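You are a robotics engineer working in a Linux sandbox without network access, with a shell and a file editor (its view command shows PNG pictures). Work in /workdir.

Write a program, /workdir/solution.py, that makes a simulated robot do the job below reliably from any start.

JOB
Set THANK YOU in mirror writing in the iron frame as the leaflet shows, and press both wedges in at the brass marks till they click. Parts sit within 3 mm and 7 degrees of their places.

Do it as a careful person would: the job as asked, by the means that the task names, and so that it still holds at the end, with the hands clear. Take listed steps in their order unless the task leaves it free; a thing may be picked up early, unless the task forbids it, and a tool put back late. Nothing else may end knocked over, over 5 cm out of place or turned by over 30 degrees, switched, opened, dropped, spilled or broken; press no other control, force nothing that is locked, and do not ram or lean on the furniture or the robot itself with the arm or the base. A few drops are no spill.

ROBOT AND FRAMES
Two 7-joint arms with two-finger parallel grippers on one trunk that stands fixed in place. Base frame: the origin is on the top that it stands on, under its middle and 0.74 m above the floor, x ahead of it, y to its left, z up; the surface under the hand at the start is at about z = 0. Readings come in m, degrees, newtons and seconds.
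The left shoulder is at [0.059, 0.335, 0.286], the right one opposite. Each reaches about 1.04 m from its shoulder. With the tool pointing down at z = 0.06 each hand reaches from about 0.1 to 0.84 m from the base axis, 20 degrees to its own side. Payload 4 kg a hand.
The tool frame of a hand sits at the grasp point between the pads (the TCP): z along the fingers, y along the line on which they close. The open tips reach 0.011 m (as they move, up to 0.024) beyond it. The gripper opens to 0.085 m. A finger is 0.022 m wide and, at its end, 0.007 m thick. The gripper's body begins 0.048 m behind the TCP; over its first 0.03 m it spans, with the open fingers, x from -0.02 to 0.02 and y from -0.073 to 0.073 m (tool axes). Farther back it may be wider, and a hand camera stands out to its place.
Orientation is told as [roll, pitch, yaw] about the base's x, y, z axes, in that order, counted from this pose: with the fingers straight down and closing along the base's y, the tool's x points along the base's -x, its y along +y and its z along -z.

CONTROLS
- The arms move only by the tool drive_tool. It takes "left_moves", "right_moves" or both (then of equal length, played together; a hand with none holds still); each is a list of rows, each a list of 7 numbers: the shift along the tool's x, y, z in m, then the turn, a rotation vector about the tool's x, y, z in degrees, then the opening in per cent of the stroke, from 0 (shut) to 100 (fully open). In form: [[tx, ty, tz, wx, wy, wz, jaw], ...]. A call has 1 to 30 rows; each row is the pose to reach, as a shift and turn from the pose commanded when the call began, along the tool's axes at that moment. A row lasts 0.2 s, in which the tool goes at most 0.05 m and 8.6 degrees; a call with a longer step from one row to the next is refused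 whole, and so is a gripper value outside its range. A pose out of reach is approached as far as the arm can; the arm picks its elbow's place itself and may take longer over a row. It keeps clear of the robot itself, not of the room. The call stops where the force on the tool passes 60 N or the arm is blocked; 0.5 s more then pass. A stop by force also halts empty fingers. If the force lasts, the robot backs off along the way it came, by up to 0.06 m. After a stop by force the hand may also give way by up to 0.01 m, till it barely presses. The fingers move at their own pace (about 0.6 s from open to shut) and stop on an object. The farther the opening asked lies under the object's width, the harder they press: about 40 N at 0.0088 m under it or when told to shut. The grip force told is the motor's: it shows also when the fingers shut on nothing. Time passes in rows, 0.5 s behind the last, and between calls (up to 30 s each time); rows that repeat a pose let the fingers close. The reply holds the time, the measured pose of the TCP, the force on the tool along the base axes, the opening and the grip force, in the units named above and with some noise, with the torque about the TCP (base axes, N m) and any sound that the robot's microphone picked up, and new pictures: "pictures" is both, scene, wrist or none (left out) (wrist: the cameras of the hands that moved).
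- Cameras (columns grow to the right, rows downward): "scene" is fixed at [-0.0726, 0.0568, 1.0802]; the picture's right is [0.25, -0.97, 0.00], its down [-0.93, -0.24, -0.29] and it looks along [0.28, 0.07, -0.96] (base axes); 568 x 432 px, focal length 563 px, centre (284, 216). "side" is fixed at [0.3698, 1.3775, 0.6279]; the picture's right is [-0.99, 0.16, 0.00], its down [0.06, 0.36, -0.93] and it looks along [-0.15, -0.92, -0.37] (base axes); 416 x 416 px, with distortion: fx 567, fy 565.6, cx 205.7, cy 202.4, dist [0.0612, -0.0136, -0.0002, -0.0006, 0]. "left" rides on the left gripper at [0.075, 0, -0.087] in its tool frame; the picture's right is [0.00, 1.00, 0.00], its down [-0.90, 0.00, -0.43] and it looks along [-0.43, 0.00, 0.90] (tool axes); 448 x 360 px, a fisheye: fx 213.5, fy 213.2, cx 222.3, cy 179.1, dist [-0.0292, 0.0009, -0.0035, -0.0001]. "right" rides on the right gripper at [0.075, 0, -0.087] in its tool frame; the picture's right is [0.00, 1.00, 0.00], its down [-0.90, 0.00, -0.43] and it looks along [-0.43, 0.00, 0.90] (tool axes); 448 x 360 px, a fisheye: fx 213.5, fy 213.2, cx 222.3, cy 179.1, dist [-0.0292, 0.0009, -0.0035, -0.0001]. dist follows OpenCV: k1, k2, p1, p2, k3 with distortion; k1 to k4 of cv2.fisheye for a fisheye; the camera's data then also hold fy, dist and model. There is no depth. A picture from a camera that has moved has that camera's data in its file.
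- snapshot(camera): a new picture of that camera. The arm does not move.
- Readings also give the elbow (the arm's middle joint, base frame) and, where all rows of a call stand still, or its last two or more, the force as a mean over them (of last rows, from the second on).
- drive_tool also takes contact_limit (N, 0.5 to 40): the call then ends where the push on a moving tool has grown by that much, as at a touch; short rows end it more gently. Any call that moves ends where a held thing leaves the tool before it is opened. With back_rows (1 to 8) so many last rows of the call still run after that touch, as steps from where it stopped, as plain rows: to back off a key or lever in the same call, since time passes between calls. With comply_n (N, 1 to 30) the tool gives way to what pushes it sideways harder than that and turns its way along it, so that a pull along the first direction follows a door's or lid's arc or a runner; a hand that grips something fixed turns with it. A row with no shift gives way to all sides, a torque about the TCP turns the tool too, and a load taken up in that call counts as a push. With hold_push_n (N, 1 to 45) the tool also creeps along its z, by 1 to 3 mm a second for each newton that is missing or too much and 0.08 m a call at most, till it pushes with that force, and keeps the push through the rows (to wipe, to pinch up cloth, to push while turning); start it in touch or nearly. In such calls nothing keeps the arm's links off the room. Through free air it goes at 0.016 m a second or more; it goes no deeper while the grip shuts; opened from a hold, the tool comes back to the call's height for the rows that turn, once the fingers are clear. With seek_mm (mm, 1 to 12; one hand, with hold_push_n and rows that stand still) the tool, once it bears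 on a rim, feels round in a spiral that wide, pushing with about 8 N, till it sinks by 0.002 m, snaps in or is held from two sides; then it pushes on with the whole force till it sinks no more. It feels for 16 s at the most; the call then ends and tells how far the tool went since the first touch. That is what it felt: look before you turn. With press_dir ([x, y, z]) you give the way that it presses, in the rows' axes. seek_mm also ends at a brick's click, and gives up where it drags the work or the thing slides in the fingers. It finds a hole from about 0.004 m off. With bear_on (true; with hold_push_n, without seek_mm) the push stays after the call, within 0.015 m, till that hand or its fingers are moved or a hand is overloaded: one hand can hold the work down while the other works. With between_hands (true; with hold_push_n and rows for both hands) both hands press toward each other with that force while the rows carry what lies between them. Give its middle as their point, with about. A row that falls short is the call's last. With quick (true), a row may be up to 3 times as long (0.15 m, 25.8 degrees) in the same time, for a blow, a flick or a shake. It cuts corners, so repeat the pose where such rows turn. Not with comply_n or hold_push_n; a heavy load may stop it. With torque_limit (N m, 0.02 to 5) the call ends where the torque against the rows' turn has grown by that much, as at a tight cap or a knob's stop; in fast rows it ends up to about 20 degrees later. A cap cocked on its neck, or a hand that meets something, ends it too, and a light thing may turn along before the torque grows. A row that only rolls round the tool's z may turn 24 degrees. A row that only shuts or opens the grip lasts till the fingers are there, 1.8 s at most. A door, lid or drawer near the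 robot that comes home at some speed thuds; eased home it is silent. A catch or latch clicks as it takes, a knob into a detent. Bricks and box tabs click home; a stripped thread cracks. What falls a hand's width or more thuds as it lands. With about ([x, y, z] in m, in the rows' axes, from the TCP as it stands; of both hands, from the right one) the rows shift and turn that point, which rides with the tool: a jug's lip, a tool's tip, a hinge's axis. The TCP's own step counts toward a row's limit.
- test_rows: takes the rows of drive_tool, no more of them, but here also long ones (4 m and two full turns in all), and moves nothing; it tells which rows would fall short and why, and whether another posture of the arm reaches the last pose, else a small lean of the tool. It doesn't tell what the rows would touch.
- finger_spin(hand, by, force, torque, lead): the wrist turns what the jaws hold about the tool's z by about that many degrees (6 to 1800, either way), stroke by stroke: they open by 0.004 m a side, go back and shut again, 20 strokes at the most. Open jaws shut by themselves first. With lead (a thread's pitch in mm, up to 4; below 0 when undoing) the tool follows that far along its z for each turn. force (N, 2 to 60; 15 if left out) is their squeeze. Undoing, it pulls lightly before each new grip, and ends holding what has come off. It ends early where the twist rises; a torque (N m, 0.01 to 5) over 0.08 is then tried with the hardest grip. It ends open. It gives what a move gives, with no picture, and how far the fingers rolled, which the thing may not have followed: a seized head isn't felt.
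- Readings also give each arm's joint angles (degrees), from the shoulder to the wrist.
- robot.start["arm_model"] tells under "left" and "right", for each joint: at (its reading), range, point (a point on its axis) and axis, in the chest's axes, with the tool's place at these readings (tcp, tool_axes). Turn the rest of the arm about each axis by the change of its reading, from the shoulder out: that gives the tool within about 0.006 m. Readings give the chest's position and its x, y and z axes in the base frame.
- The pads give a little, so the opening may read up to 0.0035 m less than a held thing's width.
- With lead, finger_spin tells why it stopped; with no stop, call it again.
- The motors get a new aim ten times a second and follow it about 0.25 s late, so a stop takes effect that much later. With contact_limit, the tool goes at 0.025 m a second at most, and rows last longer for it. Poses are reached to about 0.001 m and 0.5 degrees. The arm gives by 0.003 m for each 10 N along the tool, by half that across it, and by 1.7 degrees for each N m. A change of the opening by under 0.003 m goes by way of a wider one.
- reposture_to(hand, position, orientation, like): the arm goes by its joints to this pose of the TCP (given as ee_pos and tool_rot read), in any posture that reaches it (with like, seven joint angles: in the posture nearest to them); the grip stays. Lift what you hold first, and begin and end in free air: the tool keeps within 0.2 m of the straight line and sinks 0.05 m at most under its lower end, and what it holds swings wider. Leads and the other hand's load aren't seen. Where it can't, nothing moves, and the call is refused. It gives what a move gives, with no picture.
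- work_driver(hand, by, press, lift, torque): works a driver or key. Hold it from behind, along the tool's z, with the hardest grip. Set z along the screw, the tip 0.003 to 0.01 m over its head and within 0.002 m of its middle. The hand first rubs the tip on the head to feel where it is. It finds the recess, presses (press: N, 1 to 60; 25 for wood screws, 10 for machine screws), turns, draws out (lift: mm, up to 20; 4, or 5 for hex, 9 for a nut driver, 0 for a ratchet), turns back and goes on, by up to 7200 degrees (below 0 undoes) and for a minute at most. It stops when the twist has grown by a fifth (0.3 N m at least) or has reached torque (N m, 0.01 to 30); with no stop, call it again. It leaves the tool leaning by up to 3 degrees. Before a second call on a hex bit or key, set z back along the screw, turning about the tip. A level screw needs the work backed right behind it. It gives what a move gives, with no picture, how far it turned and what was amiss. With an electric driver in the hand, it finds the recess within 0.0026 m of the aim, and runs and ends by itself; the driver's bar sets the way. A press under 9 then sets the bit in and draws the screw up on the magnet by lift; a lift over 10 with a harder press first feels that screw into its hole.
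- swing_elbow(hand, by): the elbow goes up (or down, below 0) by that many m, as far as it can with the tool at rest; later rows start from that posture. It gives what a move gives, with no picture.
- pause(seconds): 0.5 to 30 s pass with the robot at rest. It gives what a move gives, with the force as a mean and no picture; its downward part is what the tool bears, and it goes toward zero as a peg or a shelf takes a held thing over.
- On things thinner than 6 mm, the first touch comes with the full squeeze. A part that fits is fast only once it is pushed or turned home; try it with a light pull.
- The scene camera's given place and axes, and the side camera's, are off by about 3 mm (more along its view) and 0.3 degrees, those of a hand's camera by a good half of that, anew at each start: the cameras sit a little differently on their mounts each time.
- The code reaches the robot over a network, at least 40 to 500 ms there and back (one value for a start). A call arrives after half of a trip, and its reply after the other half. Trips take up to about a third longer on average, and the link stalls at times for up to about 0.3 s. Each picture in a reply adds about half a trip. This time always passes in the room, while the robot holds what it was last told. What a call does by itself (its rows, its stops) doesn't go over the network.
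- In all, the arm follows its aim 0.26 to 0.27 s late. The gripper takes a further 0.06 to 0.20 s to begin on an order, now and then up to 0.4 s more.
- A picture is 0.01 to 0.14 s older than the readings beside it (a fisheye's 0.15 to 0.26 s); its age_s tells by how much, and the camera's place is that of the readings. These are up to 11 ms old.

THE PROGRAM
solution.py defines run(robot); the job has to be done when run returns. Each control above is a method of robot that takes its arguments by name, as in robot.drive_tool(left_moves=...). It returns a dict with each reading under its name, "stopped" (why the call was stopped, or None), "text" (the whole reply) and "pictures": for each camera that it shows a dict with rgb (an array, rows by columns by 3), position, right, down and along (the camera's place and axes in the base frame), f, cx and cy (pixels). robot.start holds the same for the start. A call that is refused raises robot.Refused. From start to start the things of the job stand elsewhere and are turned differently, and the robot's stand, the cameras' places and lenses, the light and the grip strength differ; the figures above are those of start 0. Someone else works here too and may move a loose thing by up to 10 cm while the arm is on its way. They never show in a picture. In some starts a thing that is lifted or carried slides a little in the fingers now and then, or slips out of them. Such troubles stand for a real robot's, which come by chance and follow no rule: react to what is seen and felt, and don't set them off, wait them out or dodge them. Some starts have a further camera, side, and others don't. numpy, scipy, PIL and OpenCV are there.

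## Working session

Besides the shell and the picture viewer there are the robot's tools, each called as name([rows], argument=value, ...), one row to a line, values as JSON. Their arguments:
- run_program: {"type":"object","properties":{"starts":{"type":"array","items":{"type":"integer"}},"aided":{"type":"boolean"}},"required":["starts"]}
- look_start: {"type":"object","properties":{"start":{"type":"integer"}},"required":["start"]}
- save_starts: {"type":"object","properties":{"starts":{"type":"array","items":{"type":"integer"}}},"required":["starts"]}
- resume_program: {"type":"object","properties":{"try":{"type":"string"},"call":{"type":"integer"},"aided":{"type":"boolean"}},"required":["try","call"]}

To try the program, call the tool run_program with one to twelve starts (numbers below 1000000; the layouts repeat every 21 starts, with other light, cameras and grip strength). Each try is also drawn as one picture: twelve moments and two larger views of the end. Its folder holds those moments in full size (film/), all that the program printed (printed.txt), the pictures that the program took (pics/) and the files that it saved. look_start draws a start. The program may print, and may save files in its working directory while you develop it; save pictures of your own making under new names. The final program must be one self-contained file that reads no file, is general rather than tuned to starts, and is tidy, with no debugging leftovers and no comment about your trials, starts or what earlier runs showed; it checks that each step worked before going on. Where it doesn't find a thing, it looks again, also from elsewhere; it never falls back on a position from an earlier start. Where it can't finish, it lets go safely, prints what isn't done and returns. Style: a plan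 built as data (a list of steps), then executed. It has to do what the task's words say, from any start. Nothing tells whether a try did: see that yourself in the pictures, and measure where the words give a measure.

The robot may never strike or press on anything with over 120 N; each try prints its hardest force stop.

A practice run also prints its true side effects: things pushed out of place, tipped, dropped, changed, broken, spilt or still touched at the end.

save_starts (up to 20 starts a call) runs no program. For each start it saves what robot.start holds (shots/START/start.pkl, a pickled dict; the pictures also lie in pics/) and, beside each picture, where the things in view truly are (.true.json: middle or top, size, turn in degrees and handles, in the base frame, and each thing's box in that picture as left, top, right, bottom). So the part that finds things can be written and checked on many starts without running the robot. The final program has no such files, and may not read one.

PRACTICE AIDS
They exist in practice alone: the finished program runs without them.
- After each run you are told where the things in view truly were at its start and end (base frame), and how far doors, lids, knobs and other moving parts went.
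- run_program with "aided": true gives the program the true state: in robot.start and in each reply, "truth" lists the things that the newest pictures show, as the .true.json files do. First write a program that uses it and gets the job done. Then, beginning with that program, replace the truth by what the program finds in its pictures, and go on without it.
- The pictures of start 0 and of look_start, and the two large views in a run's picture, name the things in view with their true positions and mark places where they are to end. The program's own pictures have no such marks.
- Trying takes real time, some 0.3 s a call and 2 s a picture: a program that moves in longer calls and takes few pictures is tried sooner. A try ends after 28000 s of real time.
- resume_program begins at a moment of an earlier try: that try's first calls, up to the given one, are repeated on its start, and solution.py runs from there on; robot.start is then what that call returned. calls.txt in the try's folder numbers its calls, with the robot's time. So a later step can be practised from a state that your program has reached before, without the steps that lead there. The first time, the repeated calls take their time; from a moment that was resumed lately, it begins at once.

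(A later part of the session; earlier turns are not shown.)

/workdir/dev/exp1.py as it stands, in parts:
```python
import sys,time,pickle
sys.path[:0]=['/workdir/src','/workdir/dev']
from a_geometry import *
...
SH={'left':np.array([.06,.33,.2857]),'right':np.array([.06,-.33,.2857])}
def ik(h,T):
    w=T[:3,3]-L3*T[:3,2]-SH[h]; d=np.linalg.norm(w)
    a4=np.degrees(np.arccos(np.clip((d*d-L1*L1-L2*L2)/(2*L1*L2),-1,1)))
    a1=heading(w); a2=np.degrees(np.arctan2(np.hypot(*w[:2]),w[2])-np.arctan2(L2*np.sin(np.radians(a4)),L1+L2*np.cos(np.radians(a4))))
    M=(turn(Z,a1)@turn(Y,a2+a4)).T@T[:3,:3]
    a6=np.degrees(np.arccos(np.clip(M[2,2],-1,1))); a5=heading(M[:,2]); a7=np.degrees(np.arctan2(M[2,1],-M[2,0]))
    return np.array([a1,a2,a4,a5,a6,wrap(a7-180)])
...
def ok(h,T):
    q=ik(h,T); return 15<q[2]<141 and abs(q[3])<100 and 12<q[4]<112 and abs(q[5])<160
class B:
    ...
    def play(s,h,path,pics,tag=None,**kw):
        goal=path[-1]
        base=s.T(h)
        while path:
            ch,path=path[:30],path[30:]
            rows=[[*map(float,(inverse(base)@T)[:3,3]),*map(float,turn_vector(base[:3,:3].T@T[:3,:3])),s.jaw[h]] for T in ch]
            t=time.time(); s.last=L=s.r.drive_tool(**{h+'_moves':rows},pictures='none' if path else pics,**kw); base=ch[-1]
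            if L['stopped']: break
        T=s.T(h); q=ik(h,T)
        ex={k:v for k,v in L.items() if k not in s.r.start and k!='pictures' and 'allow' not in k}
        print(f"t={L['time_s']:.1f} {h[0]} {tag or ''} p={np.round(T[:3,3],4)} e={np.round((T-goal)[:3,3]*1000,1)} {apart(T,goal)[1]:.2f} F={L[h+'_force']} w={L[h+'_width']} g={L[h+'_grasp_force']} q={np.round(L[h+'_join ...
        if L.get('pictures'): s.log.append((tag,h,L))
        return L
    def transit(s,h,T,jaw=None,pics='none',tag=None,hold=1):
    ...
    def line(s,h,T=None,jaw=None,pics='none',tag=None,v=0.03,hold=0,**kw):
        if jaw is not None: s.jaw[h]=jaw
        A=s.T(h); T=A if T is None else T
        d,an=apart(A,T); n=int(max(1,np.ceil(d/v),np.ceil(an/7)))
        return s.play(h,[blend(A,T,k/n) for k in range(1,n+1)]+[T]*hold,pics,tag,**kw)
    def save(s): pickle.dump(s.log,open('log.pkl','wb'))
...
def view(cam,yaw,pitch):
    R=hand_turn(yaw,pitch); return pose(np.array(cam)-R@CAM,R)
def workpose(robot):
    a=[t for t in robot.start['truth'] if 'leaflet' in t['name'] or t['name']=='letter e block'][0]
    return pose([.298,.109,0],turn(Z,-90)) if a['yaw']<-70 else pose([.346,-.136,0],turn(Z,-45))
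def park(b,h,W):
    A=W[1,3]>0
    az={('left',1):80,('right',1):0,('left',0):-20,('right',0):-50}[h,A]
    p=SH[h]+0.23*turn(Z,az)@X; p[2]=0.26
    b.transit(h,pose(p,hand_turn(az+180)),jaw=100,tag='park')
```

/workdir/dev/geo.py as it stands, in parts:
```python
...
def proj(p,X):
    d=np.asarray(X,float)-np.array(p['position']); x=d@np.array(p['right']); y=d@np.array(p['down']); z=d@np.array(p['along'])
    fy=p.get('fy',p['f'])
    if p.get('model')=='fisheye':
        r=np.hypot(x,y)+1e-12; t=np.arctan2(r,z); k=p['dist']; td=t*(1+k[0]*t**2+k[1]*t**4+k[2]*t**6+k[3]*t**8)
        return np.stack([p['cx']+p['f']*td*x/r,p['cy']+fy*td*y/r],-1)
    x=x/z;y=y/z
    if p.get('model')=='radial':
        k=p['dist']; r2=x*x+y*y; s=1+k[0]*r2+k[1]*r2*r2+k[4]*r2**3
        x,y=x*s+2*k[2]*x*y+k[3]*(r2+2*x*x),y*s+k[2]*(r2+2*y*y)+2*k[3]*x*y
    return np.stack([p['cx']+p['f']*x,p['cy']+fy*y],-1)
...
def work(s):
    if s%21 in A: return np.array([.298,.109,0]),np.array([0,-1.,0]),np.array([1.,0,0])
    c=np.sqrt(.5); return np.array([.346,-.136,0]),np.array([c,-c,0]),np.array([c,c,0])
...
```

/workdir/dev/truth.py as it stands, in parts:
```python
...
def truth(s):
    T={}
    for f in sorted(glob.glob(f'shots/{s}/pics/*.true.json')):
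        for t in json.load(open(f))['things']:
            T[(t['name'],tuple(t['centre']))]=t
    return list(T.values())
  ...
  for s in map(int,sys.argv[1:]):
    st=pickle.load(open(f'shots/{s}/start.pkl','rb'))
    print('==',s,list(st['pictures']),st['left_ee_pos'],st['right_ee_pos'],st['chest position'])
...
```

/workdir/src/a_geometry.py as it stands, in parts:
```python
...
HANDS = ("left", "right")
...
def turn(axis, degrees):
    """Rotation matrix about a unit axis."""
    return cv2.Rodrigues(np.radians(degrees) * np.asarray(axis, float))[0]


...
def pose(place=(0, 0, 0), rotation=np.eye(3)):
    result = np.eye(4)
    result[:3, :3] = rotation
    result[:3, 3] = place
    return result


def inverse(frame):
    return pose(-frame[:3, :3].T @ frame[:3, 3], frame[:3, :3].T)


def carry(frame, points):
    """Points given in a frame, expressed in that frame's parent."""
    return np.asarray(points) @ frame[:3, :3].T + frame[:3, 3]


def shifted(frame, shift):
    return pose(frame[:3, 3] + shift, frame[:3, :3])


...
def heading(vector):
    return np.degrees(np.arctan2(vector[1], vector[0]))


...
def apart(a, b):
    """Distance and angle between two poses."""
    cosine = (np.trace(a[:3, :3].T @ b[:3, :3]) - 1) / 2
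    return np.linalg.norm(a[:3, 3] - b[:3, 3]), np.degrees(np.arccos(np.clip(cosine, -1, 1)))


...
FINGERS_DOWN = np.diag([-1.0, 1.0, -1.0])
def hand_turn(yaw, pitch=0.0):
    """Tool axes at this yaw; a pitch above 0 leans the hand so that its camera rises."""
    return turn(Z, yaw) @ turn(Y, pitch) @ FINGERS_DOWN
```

run_program(starts=[0,7,10], aided=true)

```text
start 0: the program ran to its end; ended at 196 s after 78 calls; force stops 0; side effects: none; picture: runs/004_start0/film.png
truly, at the start (base frame, m): letter t block middle [0.13, 0.24, 0.012], turned 66.0 degrees; letter h block middle [0.458, 0.284, 0.011], turned -152.0 degrees; letter a block middle [0.245, 0.225, 0.021], turned 42.0 degrees; letter n block middle [0.176, 0.129, 0.015], turned -77.0 degrees; letter k block middle [0.115, 0.163, 0.012], turned 122.0 degrees; spacing bar middle [0.379, 0.349, 0.016], turned 7.0 degrees; heart block middle [0.4, -0.001, 0.021], turned -159.0 degrees; letter y block middle [0.204, -0.042, 0.021], turned 61.0 degrees; letter o block middle [0.389, 0.286, 0.021], turned 115.0 degrees; letter u block middle [0.212, 0.322, 0.021], turned -143.0 degrees; heart block middle [0.284, -0.161, 0.021], turned -156.0 degrees; spacing bar middle [0.42, -0.169, 0.016], turned 3.0 degrees; brass wedge middle [0.344, 0.218, 0.023], turned -162.0 degrees; brass wedge middle [0.393, 0.105, 0.023], turned -155.0 degrees; iron type frame middle [0.298, 0.109, 0.017], turned -90.0 degrees; type setting leaflet middle [0.573, 0.109, 0.133], turned -90.0 degrees
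truly, at the end (base frame, m): letter t block middle [0.13, 0.24, 0.012], turned 66.0 degrees; letter h block middle [0.458, 0.284, 0.011], turned -152.0 degrees; letter a block middle [0.245, 0.225, 0.021], turned 42.0 degrees; letter n block middle [0.176, 0.129, 0.015], turned -77.0 degrees; letter k block middle [0.115, 0.163, 0.012], turned 122.0 degrees; spacing bar middle [0.379, 0.349, 0.016], turned 7.0 degrees; heart block middle [0.4, -0.001, 0.021], turned -159.0 degrees; letter y block middle [0.204, -0.042, 0.021], turned 61.0 degrees; letter o block middle [0.389, 0.286, 0.021], turned 115.0 degrees; letter u block middle [0.212, 0.322, 0.021], turned -143.0 degrees; heart block middle [0.284, -0.161, 0.021], turned -156.0 degrees; spacing bar middle [0.42, -0.169, 0.016], turned 3.0 degrees; brass wedge middle [0.344, 0.218, 0.023], turned -162.0 degrees; brass wedge middle [0.393, 0.105, 0.023], turned -155.0 degrees; letter r block middle [0.233, -0.136, 0.021], turned -90.0 degrees; letter e block middle [0.293, 0.354, 0.021], turned -90.0 degrees
69  42 -11 100  39  48  59] id=[ 77  41 100 -30  44 -66]  
t=160.9 r letter n block p=[0.2203 0.0553 0.0675] e=[ 0.6 -0.5 -1.4] 0.35 F=[0.4, -0.1, 0.2] w=0.0851 g=0.2 q=[73 43 -7 97 21 58 29] id=[ 77  42  97 -16  56 -33]  
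t=162.2 r  p=[0.219  0.0546 0.1299] e=[-1.3 -0.7 -0.1] 0.10 F=[0.1, -0.3, -0.2] w=0.0851 g=0.1 q=[72 36 -8 94 19 66 31] id=[ 77  36  95 -15  65 -36]  
t=164.4 r letter k block p=[0.2153 0.1519 0.0686] e=[ 0.7  0.  -0.3] 0.35 F=[-0.6, 0.0, -0.1] w=0.0851 g=0.1 q=[ 75  44 -14  95  40  50  60] id=[ 84  43  95 -28  46 -69]  
t=166.4 r letter k block p=[0.169  0.0971 0.069 ] e=[0.8 0.7 0.1] 0.31 F=[-0.4, -0.5, 0.1] w=0.0851 g=0.0 q=[80 45 -8 92 22 61 28] id=[ 85  44  92 -16  59 -33]  
t=167.7 r  p=[0.169  0.0976 0.1302] e=[0.  0.5 0.2] 0.10 F=[1.3, 0.5, -0.1] w=0.0851 g=0.0 q=[ 79  39 -10  89  21  69  30] id=[ 85  39  89 -15  67 -36]  
t=170.7 r heart block p=[ 0.3272 -0.0726  0.0684] e=[-0.8 -1.9 -0.5] 0.43 F=[0.1, -0.1, -0.4] w=0.0851 g=0.1 q=[ 48  41   7 100  -5  59   5] id=[ 44  41 100   0  59   0]  
t=174.0 r heart block p=[0.3405 0.0612 0.0691] e=[-0.2  0.9  0.2] 0.30 F=[-0.3, -0.1, -0.1] w=0.0851 g=0.0 q=[ 53  42  18 100 -43  50 -54] id=[ 42  41 100  29  44  66]  
t=175.2 r  p=[0.3401 0.0613 0.1288] e=[-0.4  0.1 -1.2] 0.12 F=[-0.4, -0.7, -0.2] w=0.0851 g=0.1 q=[ 55  36  20  98 -38  57 -60] id=[42 35 97 26 52 71]  
t=179.3 r letter u block p=[0.1882 0.2235 0.0693] e=[-1.  -0.9  0.4] 0.18 F=[-0.2, -0.8, -0.1] w=0.0851 g=0.2 q=[77 64  1 46 -1 90  0] id=[77 64 46  0 90  0]  
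t=182.5 r letter u block p=[0.2968 0.3018 0.0689] e=[ 1.8 -0.8  0. ] 0.23 F=[0.3, -0.6, -0.3] w=0.0851 g=0.1 q=[76 64 -6 48 27 71 79] id=[ 78  63  48 -21  70 -81]  
t=183.8 r  p=[0.2968 0.3036 0.1312] e=[0.  1.8 1.2] 0.00 F=[0.1, -0.1, -0.2] w=0.0851 g=0.1 q=[76 60 -7 44 26 78 82] id=[ 78  60  44 -20  78 -84]  
t=188.4 r spacing bar p=[ 0.3272 -0.2099  0.0706] e=[-1.3  0.   1.7] 0.23 F=[0.0, 0.8, 0.2] w=0.0851 g=0.0 q=[ 37  35  18 115 -12  52  12] id=[ 24  35 115   0  51   0]  
t=191.7 r spacing bar p=[ 0.3861 -0.0913  0.0674] e=[ 0.9 -0.1 -1.5] 0.36 F=[0.8, -0.4, -0.2] w=0.0851 g=0.0 q=[ 40  37  26 116 -52  47 -41] id=[ 21  35 115  35  36  58]  
t=192.9 r  p=[ 0.3856 -0.0913  0.1479] e=[-0.5  0.   0.5] 0.19 F=[-0.3, -0.5, -0.7] w=0.0851 g=0.2 q=[ 45  27  33 112 -42  56 -53] id=[ 21  25 111  27  48  68]  
t=195.7 r park p=[ 0.2906 -0.3294  0.2594] e=[ 0.6  0.6 -0.6] 0.22 F=[-1.0, -0.1, -0.5] w=0.0851 g=0.1 q=[ 40 -10  34 124   6  65  -9] id=[  0  -7 123   0  65   0]

start 7: the program ran to its end; ended at 230 s after 77 calls; force stops 0; side effects: none; picture: runs/004_start7/film.png
truly, at the start (base frame, m): letter t block middle [0.117, 0.017, 0.021], turned -48.0 degrees; letter h block middle [0.206, 0.068, 0.021], turned -15.0 degrees; letter a block middle [0.472, -0.222, 0.021], turned 21.0 degrees; letter n block middle [0.221, -0.192, 0.011], turned -81.0 degrees; letter k block middle [0.253, -0.27, 0.012], turned -117.0 degrees; spacing bar middle [0.289, 0.026, 0.016], turned 168.0 degrees; heart block middle [0.28, -0.235, 0.017], turned 165.0 degrees; letter y block middle [0.586, -0.274, 0.021], turned 23.0 degrees; letter o block middle [0.093, -0.12, 0.012], turned 88.0 degrees; letter u block middle [0.192, -0.253, 0.012], turned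 142.0 degrees; heart block middle [0.264, -0.079, 0.021], turned 57.0 degrees; spacing bar middle [0.565, -0.162, 0.016], turned 125.0 degrees; brass wedge middle [0.516, -0.084, 0.014], turned 134.0 degrees; brass wedge middle [0.462, -0.174, 0.023], turned -93.0 degrees; type setting leaflet middle [0.561, 0.049, 0.133], turned -45.0 degrees; iron type frame middle [0.346, -0.136, 0.017], turned -45.0 degrees
truly, at the end (base frame, m): letter t block middle [0.117, 0.017, 0.021], turned -48.0 degrees; letter h block middle [0.206, 0.068, 0.021], turned -15.0 degrees; letter a block middle [0.472, -0.222, 0.021], turned 21.0 degrees; letter n block middle [0.221, -0.192, 0.011], turned -81.0 degrees; letter k block middle [0.253, -0.27, 0.012], turned -117.0 degrees; spacing bar middle [0.289, 0.026, 0.016], turned 168.0 degrees; heart block middle [0.28, -0.235, 0.017], turned 165.0 degrees; letter y block middle [0.586, -0.274, 0.021], turned 23.0 degrees; letter o block middle [0.093, -0.12, 0.012], turned 88.0 degrees; letter u block middle [0.192, -0.253, 0.012], turned 142.0 degrees; heart block middle [0.29, -0.013, 0.021], turned 51.0 degrees; spacing bar middle [0.565, -0.162, 0.016], turned 125.0 degrees; brass wedge middle [0.516, -0.084, 0.014], turned 134.0 degrees; brass wedge middle [0.462, -0.174, 0.023], turned -93.0 degrees; letter e block middle [0.169, 0.033, 0.021], turned -45.0 degrees; letter r block middle [0.473, -0.356, 0.021], turned -45.0 degrees
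  37 109   0  54   0]  
t=188.0 r spacing bar p=[0.2175 0.0725 0.0684] e=[ 0.2  0.4 -0.5] 0.42 F=[-0.7, 0.8, 0.9] w=0.0851 g=0.1 q=[ 44  38 -15 109 -19  36 -73] id=[ 54  37 110  32  39  61]  
t=189.7 r  p=[0.2172 0.0732 0.1302] e=[-0.3  0.7  0.2] 0.28 F=[0.3, 0.5, -0.3] w=0.0851 g=0.1 q=[ 45  31 -14 106 -18  45 -76] id=[ 55  30 107  27  48  68]  
t=193.1 r letter y block p=[ 0.4869 -0.2878  0.0689] e=[ 0.6 -3.2  0. ] 0.36 F=[-0.2, -0.1, 0.5] w=0.0851 g=0.1 q=[ -1  48 -11  86   8  68  -6] id=[ 6 47 86  0 67  0]  
t=196.8 r letter y block p=[ 0.5769 -0.1878  0.0678] e=[-0.1  1.4 -1.1] 0.44 F=[-0.2, 0.7, -0.1] w=0.0851 g=0.0 q=[  5  46   1  88 -28  50 -69] id=[ 4 46 88 26 50 70]  
t=198.5 r  p=[ 0.5753 -0.1876  0.1305] e=[-1.6  0.2  0.5] 0.50 F=[0.0, 0.2, 0.0] w=0.0851 g=0.1 q=[  6  40   3  86 -26  57 -73] id=[ 4 40 86 24 56 75]  
t=202.2 r spacing bar p=[ 0.47   -0.1931  0.0696] e=[0.1 0.5 0.7] 0.42 F=[0.9, 0.6, 0.8] w=0.0851 g=0.1 q=[ 10  48 -14  85  10  68  -8] id=[18 47 86  0 67  0]  
t=206.1 r spacing bar p=[ 0.5921 -0.2435  0.0685] e=[ 0.2 -0.6 -0.4] 0.11 F=[-0.3, -1.5, -0.3] w=0.0851 g=0.1 q=[  7  49 -24  86  46  59  57] id=[ 21  46  87 -26  50 -70]  
t=207.8 r  p=[ 0.5913 -0.2443  0.1307] e=[-0.8 -0.8  0.7] 0.10 F=[0.4, 0.4, -0.4] w=0.0851 g=0.1 q=[  6  44 -26  84  42  65  62] id=[ 20  41  84 -24  58 -75]  
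t=211.1 r brass wedge p=[ 0.4287 -0.1315  0.0697] e=[0.9 0.1 0.8] 0.30 F=[0.1, 0.6, -0.4] w=0.0851 g=0.0 q=[ 19  47 -16  89  12  66 -10] id=[28 45 89  0 65  0]  
t=214.8 r brass wedge p=[ 0.5566 -0.1585  0.0674] e=[ 0.1  0.5 -1.5] 0.32 F=[0.2, -0.3, 0.6] w=0.0851 g=0.0 q=[ 15  49 -27  90  48  58  53] id=[ 31  45  90 -27  49 -69]  
t=216.6 r  p=[ 0.5556 -0.1594  0.1309] e=[-1.  -0.9  0.9] 0.10 F=[-0.6, -0.2, -0.7] w=0.0851 g=0.0 q=[ 13  43 -29  87  44  65  59] id=[ 31  39  88 -24  56 -73]  
t=220.4 r brass wedge p=[ 0.3696 -0.2111  0.0688] e=[ 1.  -0.8 -0.1] 0.21 F=[0.3, -0.4, -0.5] w=0.0851 g=0.0 q=[ 12  39 -14 107   9  55  -9] id=[ 21  38 107   0  55   0]  
t=224.1 r brass wedge p=[ 0.4308 -0.0952  0.0683] e=[-0.4 -0.7 -0.6] 0.22 F=[-0.6, -0.4, 0.0] w=0.0851 g=0.0 q=[ 15  38  -4 108 -28  39 -65] id=[ 18  37 108  32  40  61]  
t=225.8 r  p=[ 0.4294 -0.0946  0.1492] e=[-1.4  0.6  0.9] 0.10 F=[-0.2, -0.8, -0.2] w=0.0851 g=0.0 q=[ 17  29  -2 104 -25  51 -71] id=[ 19  29 105  26  51  70]  
t=229.3 r park p=[ 0.2131 -0.505   0.2561] e=[ 5.3  1.2 -3.9] 0.22 F=[-0.2, -0.2, 0.1] w=0.0851 g=0.0 q=[-26  -8  20 123   3  64  -5] id=[-49  -7 123   0  64   1]

start 10: the program ran to its end; ended at 187 s after 71 calls; force stops 0; side effects: none; picture: runs/004_start10/film.png
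truly, at the start (base frame, m): letter t block middle [0.165, 0.088, 0.021], turned -158.0 degrees; letter h block middle [0.393, 0.011, 0.021], turned -177.0 degrees; letter a block middle [0.298, -0.345, 0.012], turned 164.0 degrees; letter n block middle [0.595, -0.334, 0.011], turned 100.0 degrees; letter k block middle [0.196, -0.172, 0.011], turned -122.0 degrees; spacing bar middle [0.276, -0.045, 0.016], turned -104.0 degrees; heart block middle [0.157, -0.197, 0.012], turned 11.0 degrees; letter y block middle [0.419, -0.417, 0.012], turned 6.0 degrees; letter o block middle [0.276, -0.188, 0.021], turned -170.0 degrees; letter u block middle [0.106, -0.263, 0.012], turned 129.0 degrees; heart block middle [0.524, -0.115, 0.021], turned 1.0 degrees; spacing bar middle [0.518, -0.237, 0.016], turned 129.0 degrees; brass wedge middle [0.492, -0.055, 0.005], turned -39.0 degrees; brass wedge middle [0.503, -0.171, 0.023], turned -14.0 degrees; type setting leaflet middle [0.554, 0.043, 0.133], turned -46.0 degrees; iron type frame middle [0.346, -0.136, 0.017], turned -45.0 degrees
truly, at the end (base frame, m): letter t block middle [0.165, 0.088, 0.021], turned -158.0 degrees; letter h block middle [0.393, 0.011, 0.021], turned -177.0 degrees; letter a block middle [0.298, -0.345, 0.012], turned 164.0 degrees; letter n block middle [0.595, -0.334, 0.011], turned 100.0 degrees; letter k block middle [0.196, -0.172, 0.011], turned -122.0 degrees; spacing bar middle [0.276, -0.045, 0.016], turned -104.0 degrees; heart block middle [0.157, -0.197, 0.012], turned 11.0 degrees; letter y block middle [0.419, -0.417, 0.012], turned 6.0 degrees; letter o block middle [0.276, -0.188, 0.021], turned -170.0 degrees; letter u block middle [0.106, -0.263, 0.012], turned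 129.0 degrees; heart block middle [0.524, -0.115, 0.021], turned 1.0 degrees; spacing bar middle [0.518, -0.237, 0.016], turned 129.0 degrees; brass wedge middle [0.492, -0.055, 0.005], turned -39.0 degrees; brass wedge middle [0.503, -0.171, 0.023], turned -14.0 degrees; letter e block middle [0.169, 0.033, 0.021], turned -45.0 degrees; letter r block middle [0.473, -0.356, 0.021], turned -45.0 degrees
85 g=0.1 q=[ 24  45  57 121 -36  59  43] id=[-14  33 120   0  47   0]  
t=148.5 r letter y block p=[ 0.4396 -0.334   0.0713] e=[0.5 0.2 2.4] 0.32 F=[-0.2, -0.1, -0.8] w=0.085 g=0.0 q=[ 27  50  67 122 -70  72 -23] id=[-17  32 120  37  34  55]  
t=149.6 r  p=[ 0.4397 -0.3323  0.1302] e=[0.1 1.7 0.2] 0.19 F=[0.2, 0.5, -0.6] w=0.085 g=0.0 q=[ 31  43  73 119 -62  75 -30] id=[-16  25 117  30  43  65]  
t=153.8 r heart block p=[ 0.4328 -0.1595  0.0706] e=[-0.3 -2.4  1.7] 0.33 F=[-0.4, 0.2, 0.7] w=0.085 g=0.1 q=[ 51  51  46  92 -31  72  30] id=[25 44 91  0 64  0]  
t=157.1 r heart block p=[ 0.5617 -0.1911  0.0673] e=[ 1.9  1.2 -1.6] 0.21 F=[0.7, 0.4, -0.2] w=0.085 g=0.0 q=[46 48 32 92 -5 45 95] id=[ 27  45  91 -27  48 -69]  
t=158.4 r  p=[ 0.5608 -0.1916  0.1311] e=[-0.9 -0.5  1.1] 0.14 F=[0.6, 0.3, -0.1] w=0.085 g=0.0 q=[46 42 33 89 -2 53 95] id=[ 27  39  88 -24  56 -74]  
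t=162.0 r spacing bar p=[ 0.4193 -0.2574  0.0678] e=[-0.5 -0.5 -1.1] 0.24 F=[-0.1, 0.1, -0.7] w=0.085 g=0.0 q=[ 41  49  49 102 -33  68  34] id=[ 11  41 101   0  58   0]  
t=165.3 r spacing bar p=[ 0.501  -0.1529  0.0672] e=[-0.   0.6 -1.7] 0.42 F=[0.6, 0.1, -0.1] w=0.085 g=0.1 q=[ 44  54  59 102 -68  73 -36] id=[  9  41 101  29  43  65]  
t=166.6 r  p=[ 0.5003 -0.1535  0.1304] e=[-0.7 -0.6  0.4] 0.10 F=[-0.1, 0.6, 0.4] w=0.085 g=0.1 q=[ 46  47  63 100 -61  78 -41] id=[ 9 34 98 26 51 71]  
t=170.4 r brass wedge p=[ 0.4077 -0.1086  0.0692] e=[0.3 0.2 0.3] 0.08 F=[0.3, -0.1, -0.5] w=0.085 g=0.0 q=[ 58  51  44  92 -30  72  28] id=[32 45 90  0 65  0]  
t=173.7 r brass wedge p=[ 0.5377 -0.1268  0.0682] e=[-0.1  0.1 -0.7] 0.23 F=[-0.2, 0.2, -0.2] w=0.085 g=0.0 q=[52 47 29 92 -1 44 92] id=[ 35  44  92 -27  48 -69]  
t=174.9 r  p=[ 0.5373 -0.1281  0.1293] e=[-0.4 -1.3 -0.7] 0.10 F=[-0.3, -0.1, -0.1] w=0.085 g=0.1 q=[53 41 31 90  0 52 94] id=[ 35  39  89 -24  55 -73]  
t=178.5 r brass wedge p=[ 0.4102 -0.2039  0.0707] e=[1.5 1.  1.8] 0.36 F=[0.4, -0.4, -0.1] w=0.085 g=0.1 q=[ 49  49  48 100 -32  68  32] id=[20 41 99  0 60  0]  
t=181.8 r brass wedge p=[ 0.4744 -0.091   0.0687] e=[ 0.2 -0.2 -0.2] 0.48 F=[0.9, -0.4, -0.5] w=0.085 g=0.1 q=[ 51  53  56 102 -66  72 -37] id=[ 17  41 100  29  44  66]  
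t=183.1 r  p=[ 0.4733 -0.0898  0.1482] e=[-1.1  1.2 -0.5] 0.22 F=[0.7, 0.0, 0.3] w=0.085 g=0.2 q=[ 54  45  62  98 -59  78 -44] id=[18 33 96 25 54 73]  
t=186.7 r park p=[ 0.2075 -0.5057  0.2566] e=[-0.3  0.5 -3.4] 0.22 F=[0.2, 0.6, 0.4] w=0.085 g=0.1 q=[ 60  18 131 124 -15  68  28] id=[-50  -7 123   0  64   0]
```

```bash
cd /workdir; ls runs
```

```text
003_start0
004_start0
004_start10
004_start7
```

```bash
cd /workdir; cat > dev/data.py <<'E'
import pickle,cv2,numpy as np
def load(run):
    out=[]
    for tag,h,L in pickle.load(open(f'/workdir/runs/{run}/log.pkl','rb')):
        for c,p in L['pictures'].items(): out.append(dict(tag=tag,cam=c,pic=p,L=L))
    return out
def sheet(ims,cols,s=1,out='/workdir/view/a.png',labels=None):
    ims=[np.ascontiguousarray(cv2.resize(i,None,fx=s,fy=s,interpolation=cv2.INTER_CUBIC if s>1 else cv2.INTER_AREA)) for i in ims]
    h=max(i.shape[0] for i in ims); w=max(i.shape[1] for i in ims); rows=(len(ims)+cols-1)//cols
    S=np.zeros((rows*h,cols*w,3),np.uint8)
    for k,i in enumerate(ims):
        if i.ndim==2: i=np.dstack([i]*3)
        if labels: cv2.putText(i,str(labels[k]),(2,12),0,.45,(255,255,0),1)
        S[k//cols*h:k//cols*h+i.shape[0],k%cols*w:k%cols*w+i.shape[1]]=i
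    cv2.imwrite(out,S[...,::-1])
E
python3 - <<'E'
import sys; sys.path.insert(0,'dev')
from data import *
ims=[];lab=[]
for r in ('004_start7','004_start10'):
    D=load(r); print(len(D),[ (i,d['tag'][:8],d['cam'][0]) for i,d in enumerate(D)][:0])
    I=[i for i,d in enumerate(D) if d['tag']=='survey'][::3][:3]+[i for i,d in enumerate(D) if d['tag'].startswith('frame')][1::7][:1]+[i for i,d in enumerate(D) if 'block' in d['tag']][2::6][:2]
    ims+=[D[i]['pic']['rgb'] for i in I]; lab+=[f"{r[4:]} {i} {D[i]['tag']}" for i in I]
sheet(ims,4,1,labels=lab)
E
```

```text
53 []
49 []
```

View /workdir/view/a.png

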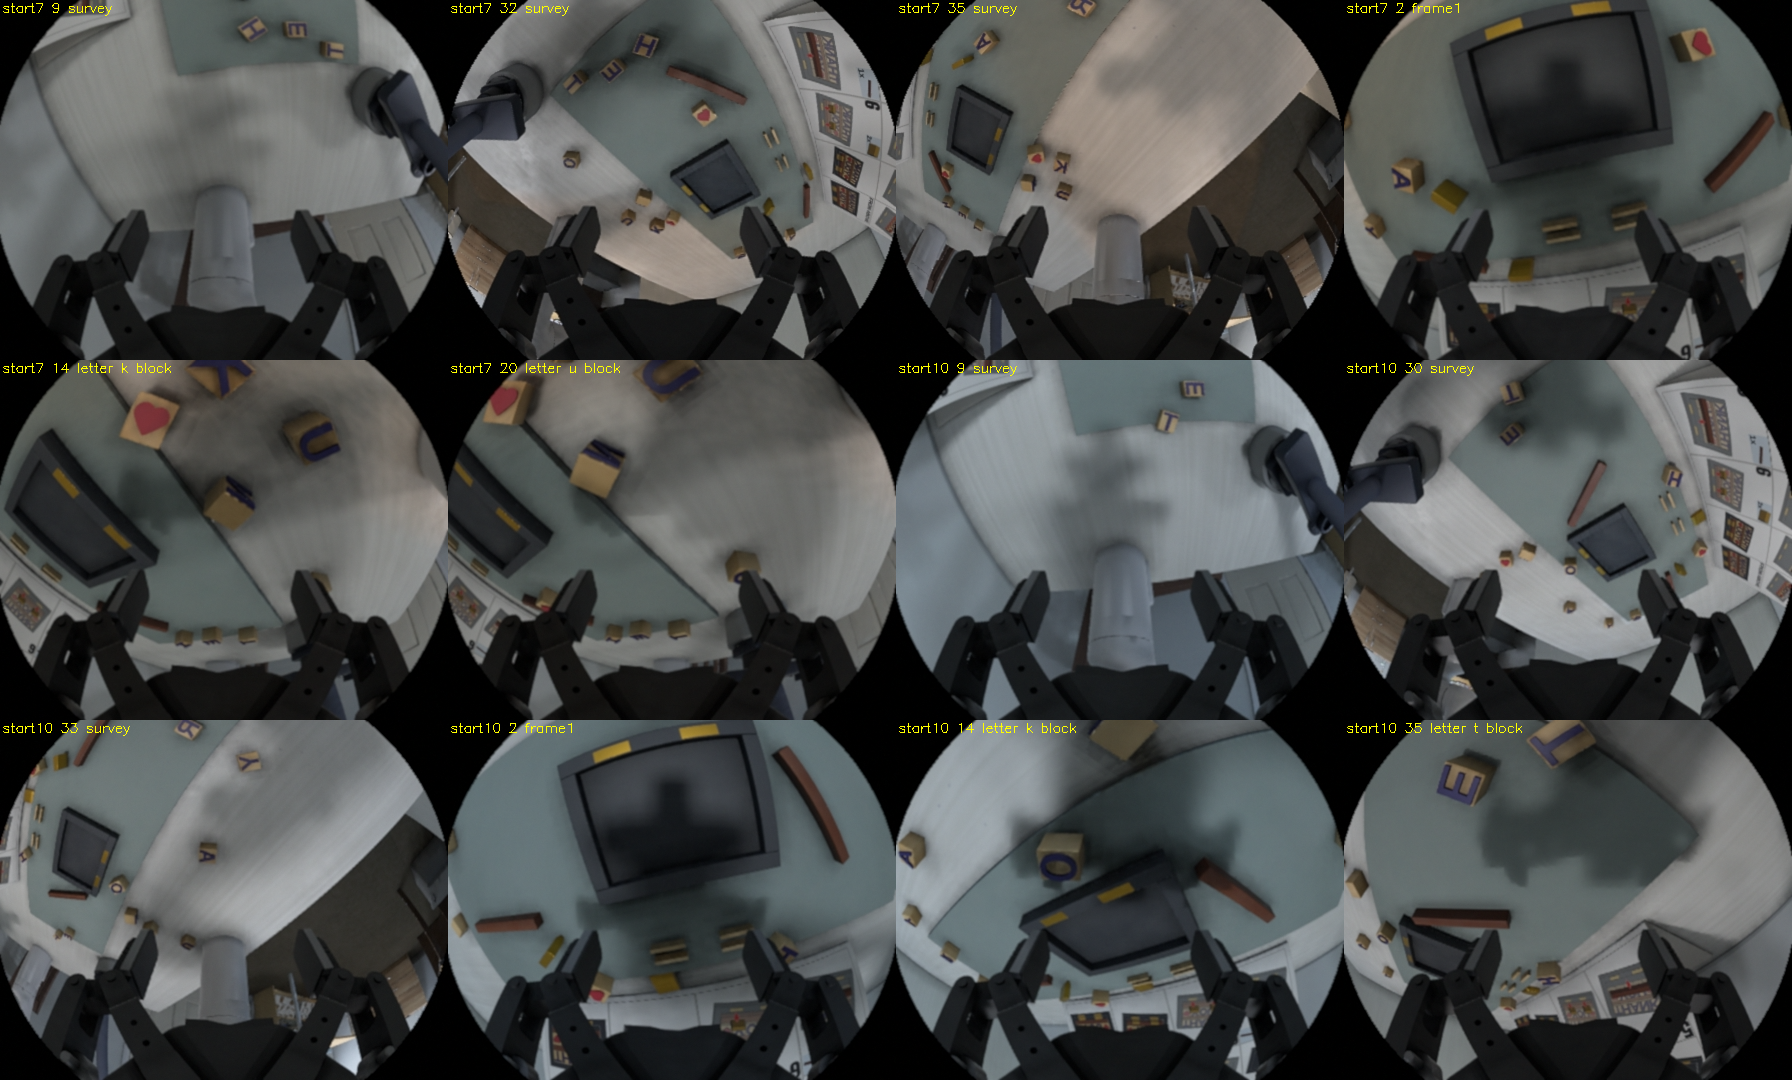

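```bash
cd /workdir; cat > dev/colstat.py <<'E'
import sys; sys.path.insert(0,'dev')
from data import *; from geo import *; from truth import truth
import pickle
from scipy.spatial.transform import Rotation as Ro
def feat(rgb):
    l=np.log(rgb.astype(np.float32)+6)
    return np.stack([l[...,0]-l[...,2], l[...,1]-(l[...,0]+l[...,2])/2, l.mean(-1)],-1)
S=np.full((900,1800,3),255,np.uint8)
def plot(f,col,panel):
    for a,b,c in f:
        x=int(300+a*330)+900*panel; y=int(480-b*700)
        if 0<=x<1800 and 0<=y<900: S[y:y+2,x:x+2]=col
pics=[]
for r in ('004_start0','004_start7','004_start10'):
    pics+=[(int(r[9:]),d['pic']) for d in load(r) if d['cam']!='scene']
for s in range(26):
    st=pickle.load(open(f'shots/{s}/start.pkl','rb')); pics+=[(s,st['pictures'][c]) for c in ('left','right')]
rng=np.random.default_rng(0)
for s,p in pics:
    F=feat(cv2.GaussianBlur(p['rgb'],(0,0),.6)); o,U,V=work(s)
    def samp(X):
        uv=proj(p,X); ok=(uv[:,1]>5)&(uv[:,1]<205)&(np.hypot(uv[:,0]-222,uv[:,1]-179)<205)
        uv=uv[ok].round().astype(int); return F[uv[:,1],uv[:,0]]
    g=rng.uniform([-.28,-.09],[.28,.13],(200,2)); g=g[np.abs(g[:,0])>.09]
    board=samp(o+g[:,:1]*U+g[:,1:]*V+[0,0,.009])
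    if len(board)<20: continue
    ref=np.median(board,0)
    g=rng.uniform([-.4,-.2],[.4,-.13],(30,2)); table=samp(o+g[:,:1]*U+g[:,1:]*V)
    G=[(board[:15],(0,160,0)),(table,(150,150,150))]
    g=rng.uniform([-.05,-.035],[.05,.035],(10,2)); G.append((samp(o+g[:,:1]*U+g[:,1:]*V+[0,0,.012]),(0,0,0)))
    for t in truth(s):
        c=np.array(t['centre'])
        if np.linalg.norm(c-p['position'])>.33 or t['tilt']>3 or (s==7 and 'heart' in t['name']): continue
        R=Ro.from_euler('z',t['yaw'],degrees=True).as_matrix()
        if 'block' in t['name']:
            G.append((samp(c+np.c_[rng.uniform(-.008,.008,(8,2)),np.full(8,.0105)]@R.T),(255,0,255) if 'heart' in t['name'] else (0,0,255)))
            d=(c-p['position']); d/=np.linalg.norm(d)
            if np.hypot(d[0],d[1])>.5: G.append((samp(c+np.c_[rng.uniform(-.003,.003,(4,2)),np.full(4,-.006)]),(255,140,0)))
        if 'bar' in t['name']: G.append((samp(c+np.c_[rng.uniform(-.04,.04,8),np.zeros(8),rng.uniform(-.002,.004,8)]@R.T),(255,0,0)))
        if 'wedge' in t['name']: G.append((samp(c+np.c_[rng.uniform(-.007,.007,8),np.zeros(8),rng.uniform(-.006,.01,8)]@R.T),(0,200,220)))
    for f,col in G: plot(f,col,0); plot(f-ref,col,1)
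for panel in (0,1):
    for a in np.arange(-.8,1.8,.2): x=int(300+a*330)+900*panel; S[::6,min(x,1799)]=0; cv2.putText(S,f'{a:.1f}',(x,15),0,.45,(0,0,0))
for b in np.arange(-.5,.61,.1): y=int(480-b*700); S[y,::6]=0; cv2.putText(S,f'{b:.1f}',(0,y),0,.45,(0,0,0))
cv2.imwrite('view/a.png',S[...,::-1])
E
python3 dev/colstat.py
```

```text
(no output)
```

View /workdir/view/a.png

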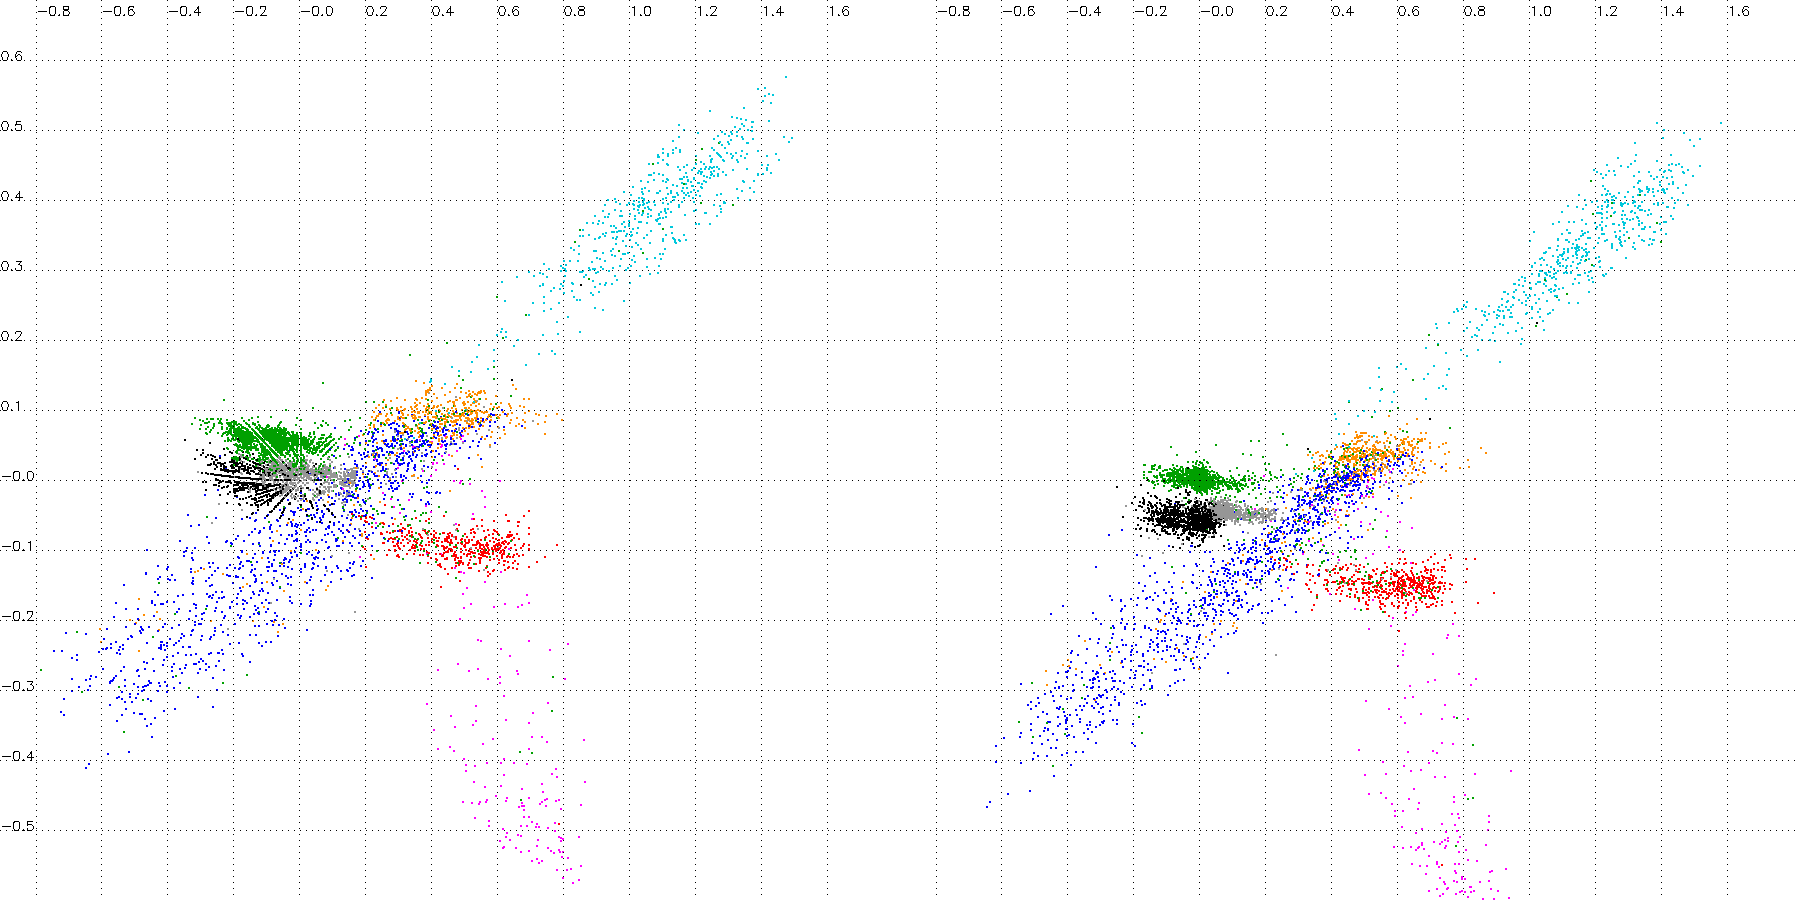

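```bash
cd /workdir
cat >> dev/exp1.py <<'E'
def like(h,T):
    q=ik(h,T); s=1 if h=='left' else -1
    return [float(v) for v in (-s*q[0],q[1],0,q[2],s*q[3],q[4],s*q[5])]
def repost(b,h,T,tag=None,pic=False):
    rpy=Rotation.from_matrix(T[:3,:3]@FINGERS_DOWN).as_euler('xyz',degrees=True)
    t0=b.last['time_s']; t=time.time(); lk=like(h,T)
    try: b.last=L=b.r.reposture_to(hand=h,position=[float(v) for v in T[:3,3]],orientation=[float(v) for v in rpy],like=lk)
    except b.r.Refused as e: print('REFUSED',e); return b.transit(h,T,pics='wrist' if pic else 'none',tag=tag)
    ex={k:v for k,v in L.items() if k not in b.r.start and k!='pictures' and 'allow' not in k}
    print(f"rep dt={L['time_s']-t0:.1f} real={time.time()-t:.1f} {tag} e={np.round((b.T(h)-T)[:3,3]*1000,1)} {apart(b.T(h),T)[1]:.2f} q={np.round(L[h+'_joint angles']).astype(int)} like={np.round(lk).astype(int)}",L['stopped'] or '',ex or '')
    if pic: b.line(h,None,pics='wrist',tag=tag)
E
cat > solution.py <<'E'
import sys; sys.path.insert(0,'/workdir/dev')
from exp1 import *
def run(robot):
    b=B(robot); W=workpose(robot); tr=list(robot.start['truth'])
    A=W[1,3]>0
    tr=[t for t in tr if t['name'] not in('letter e block','letter r block')]+[dict(name='letter e block',centre=carry(W,[-.245,-.005,.021])),dict(name='letter r block',centre=carry(W,[.245,-.065,.021]))]
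    for h in HANDS:
        b.line(h,shifted(b.T(h),[-0.05,0,0.03]))
        park(b,h,W)
    b.log.append(('scene',None,robot.snapshot(camera='scene')))
    for h in HANDS:
        az=heading(W[:3,3]-SH[h])
        for k,(dy,pitch,z,off) in enumerate([(180,20,.24,0),(90,0,.15,0),(45,20,.18,0.03),(-90,0,.15,0),(-135,20,.2,-0.03),(180,25,.18,0.05),(120,0,.15,.07),(240,0,.15,.07)]):
            R=turn(Z,az+dy)
            T=view(carry(W,[0,-.03,z])+off*R@X,az+dy,pitch)
            if ok(h,T): repost(b,h,T,f'frame{k}',True)
        for u,v in [(-.24,.06),(0,.06),(.24,.06),(.24,-.12),(0,-.12),(-.24,-.12)]:
            c=carry(W,[u,v,.30])
            if min(HANDS,key=lambda k:abs(np.hypot(*(c-SH[k])[:2])-.45))!=h: continue
            for dy in (180,150,210,120,240,90,270):
                yaw=heading(c-SH[h])+dy; T=view(c,yaw,10)
                if ok(h,T) and np.hypot(*T[:2,3])>.2: b.transit(h,T,pics='wrist',tag='survey'); break
        for t in tr:
            if 'block' in t['name'] or 'wedge' in t['name'] or 'bar' in t['name']:
                c=np.array(t['centre']); mine=min(HANDS,key=lambda k:abs(np.hypot(*(c-SH[k])[:2])-.45))
                if mine!=h: continue
                uv=carry(inverse(W),c); n=0
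                for dy in (180,90,270,135,225,45,315):
                    yaw=heading(c-SH[h])+dy
                    T=view(c*[1,1,0]+[0,0,.14]+(.0,.045,.045)[n]*turn(Z,yaw)@X,yaw,-5)
                    tv=carry(inverse(W),T[:3,3])
                    if ok(h,T) and tv[1]<.17 and np.hypot(*T[:2,3])>.19 and min(np.hypot(*(T[:3,3]-SH[k])[:2]) for k in HANDS)>.16 and min(np.hypot(*(c-SH[k])[:2]) for k in HANDS)>.1:
                        if n==0: b.line(h,shifted(b.T(h),[0,0,max(0,.13-b.T(h)[2,3])]))
                        b.transit(h,T,pics='wrist',tag=t['name']); n+=1
                        if n==3: break
        b.line(h,shifted(b.T(h),[0,0,.08]))
        if A:
            R=W[:3,:3]@hand_turn(0 if h=='right' else 180)
            repost(b,h,pose(carry(W,[0,0,.1]),R),'hub'); b.line(h,None,jaw=0)
            for name,u,v,z in [('floor',0,0,.012),('rim',.0615,0,.025),('board',.11,0,.009),('table',.08,-.125,0)]:
                b.line(h,pose(carry(W,[u,v,.06]),R)); b.line(h,pose(carry(W,[u,v,z+.029]),R))
                b.line(h,pose(carry(W,[u,v,z+.020]),R),v=.0005,contact_limit=2,tag='TOUCH'+name); b.line(h,None,hold=2,tag='after')
                b.line(h,shifted(b.T(h),[0,0,.03]))
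            b.line(h,pose(carry(W,[0,0,.06]),R))
            for d,s0 in [(X,.040),(-X,.040),(Y,.030),(-Y,.030)]:
                b.line(h,pose(carry(W,d*s0+[0,0,.042]),R)); b.line(h,pose(carry(W,d*s0+[0,0,.042]),R),tag='corr')
                b.line(h,pose(carry(W,d*(s0+.009)+[0,0,.042]),R),v=.0005,contact_limit=2,tag=f'TOUCH{d}'); b.line(h,None,hold=2,tag='after')
                print('TOUCH at',np.round(carry(inverse(W),b.T(h)[:3,3])*1000,1))
            b.line(h,pose(carry(W,[0,0,.042]),R)); b.line(h,pose(carry(W,[0,0,.12]),R))
        park(b,h,W)
    b.save(); print('.\n'*1200)
E
```

```text
(no output)
```

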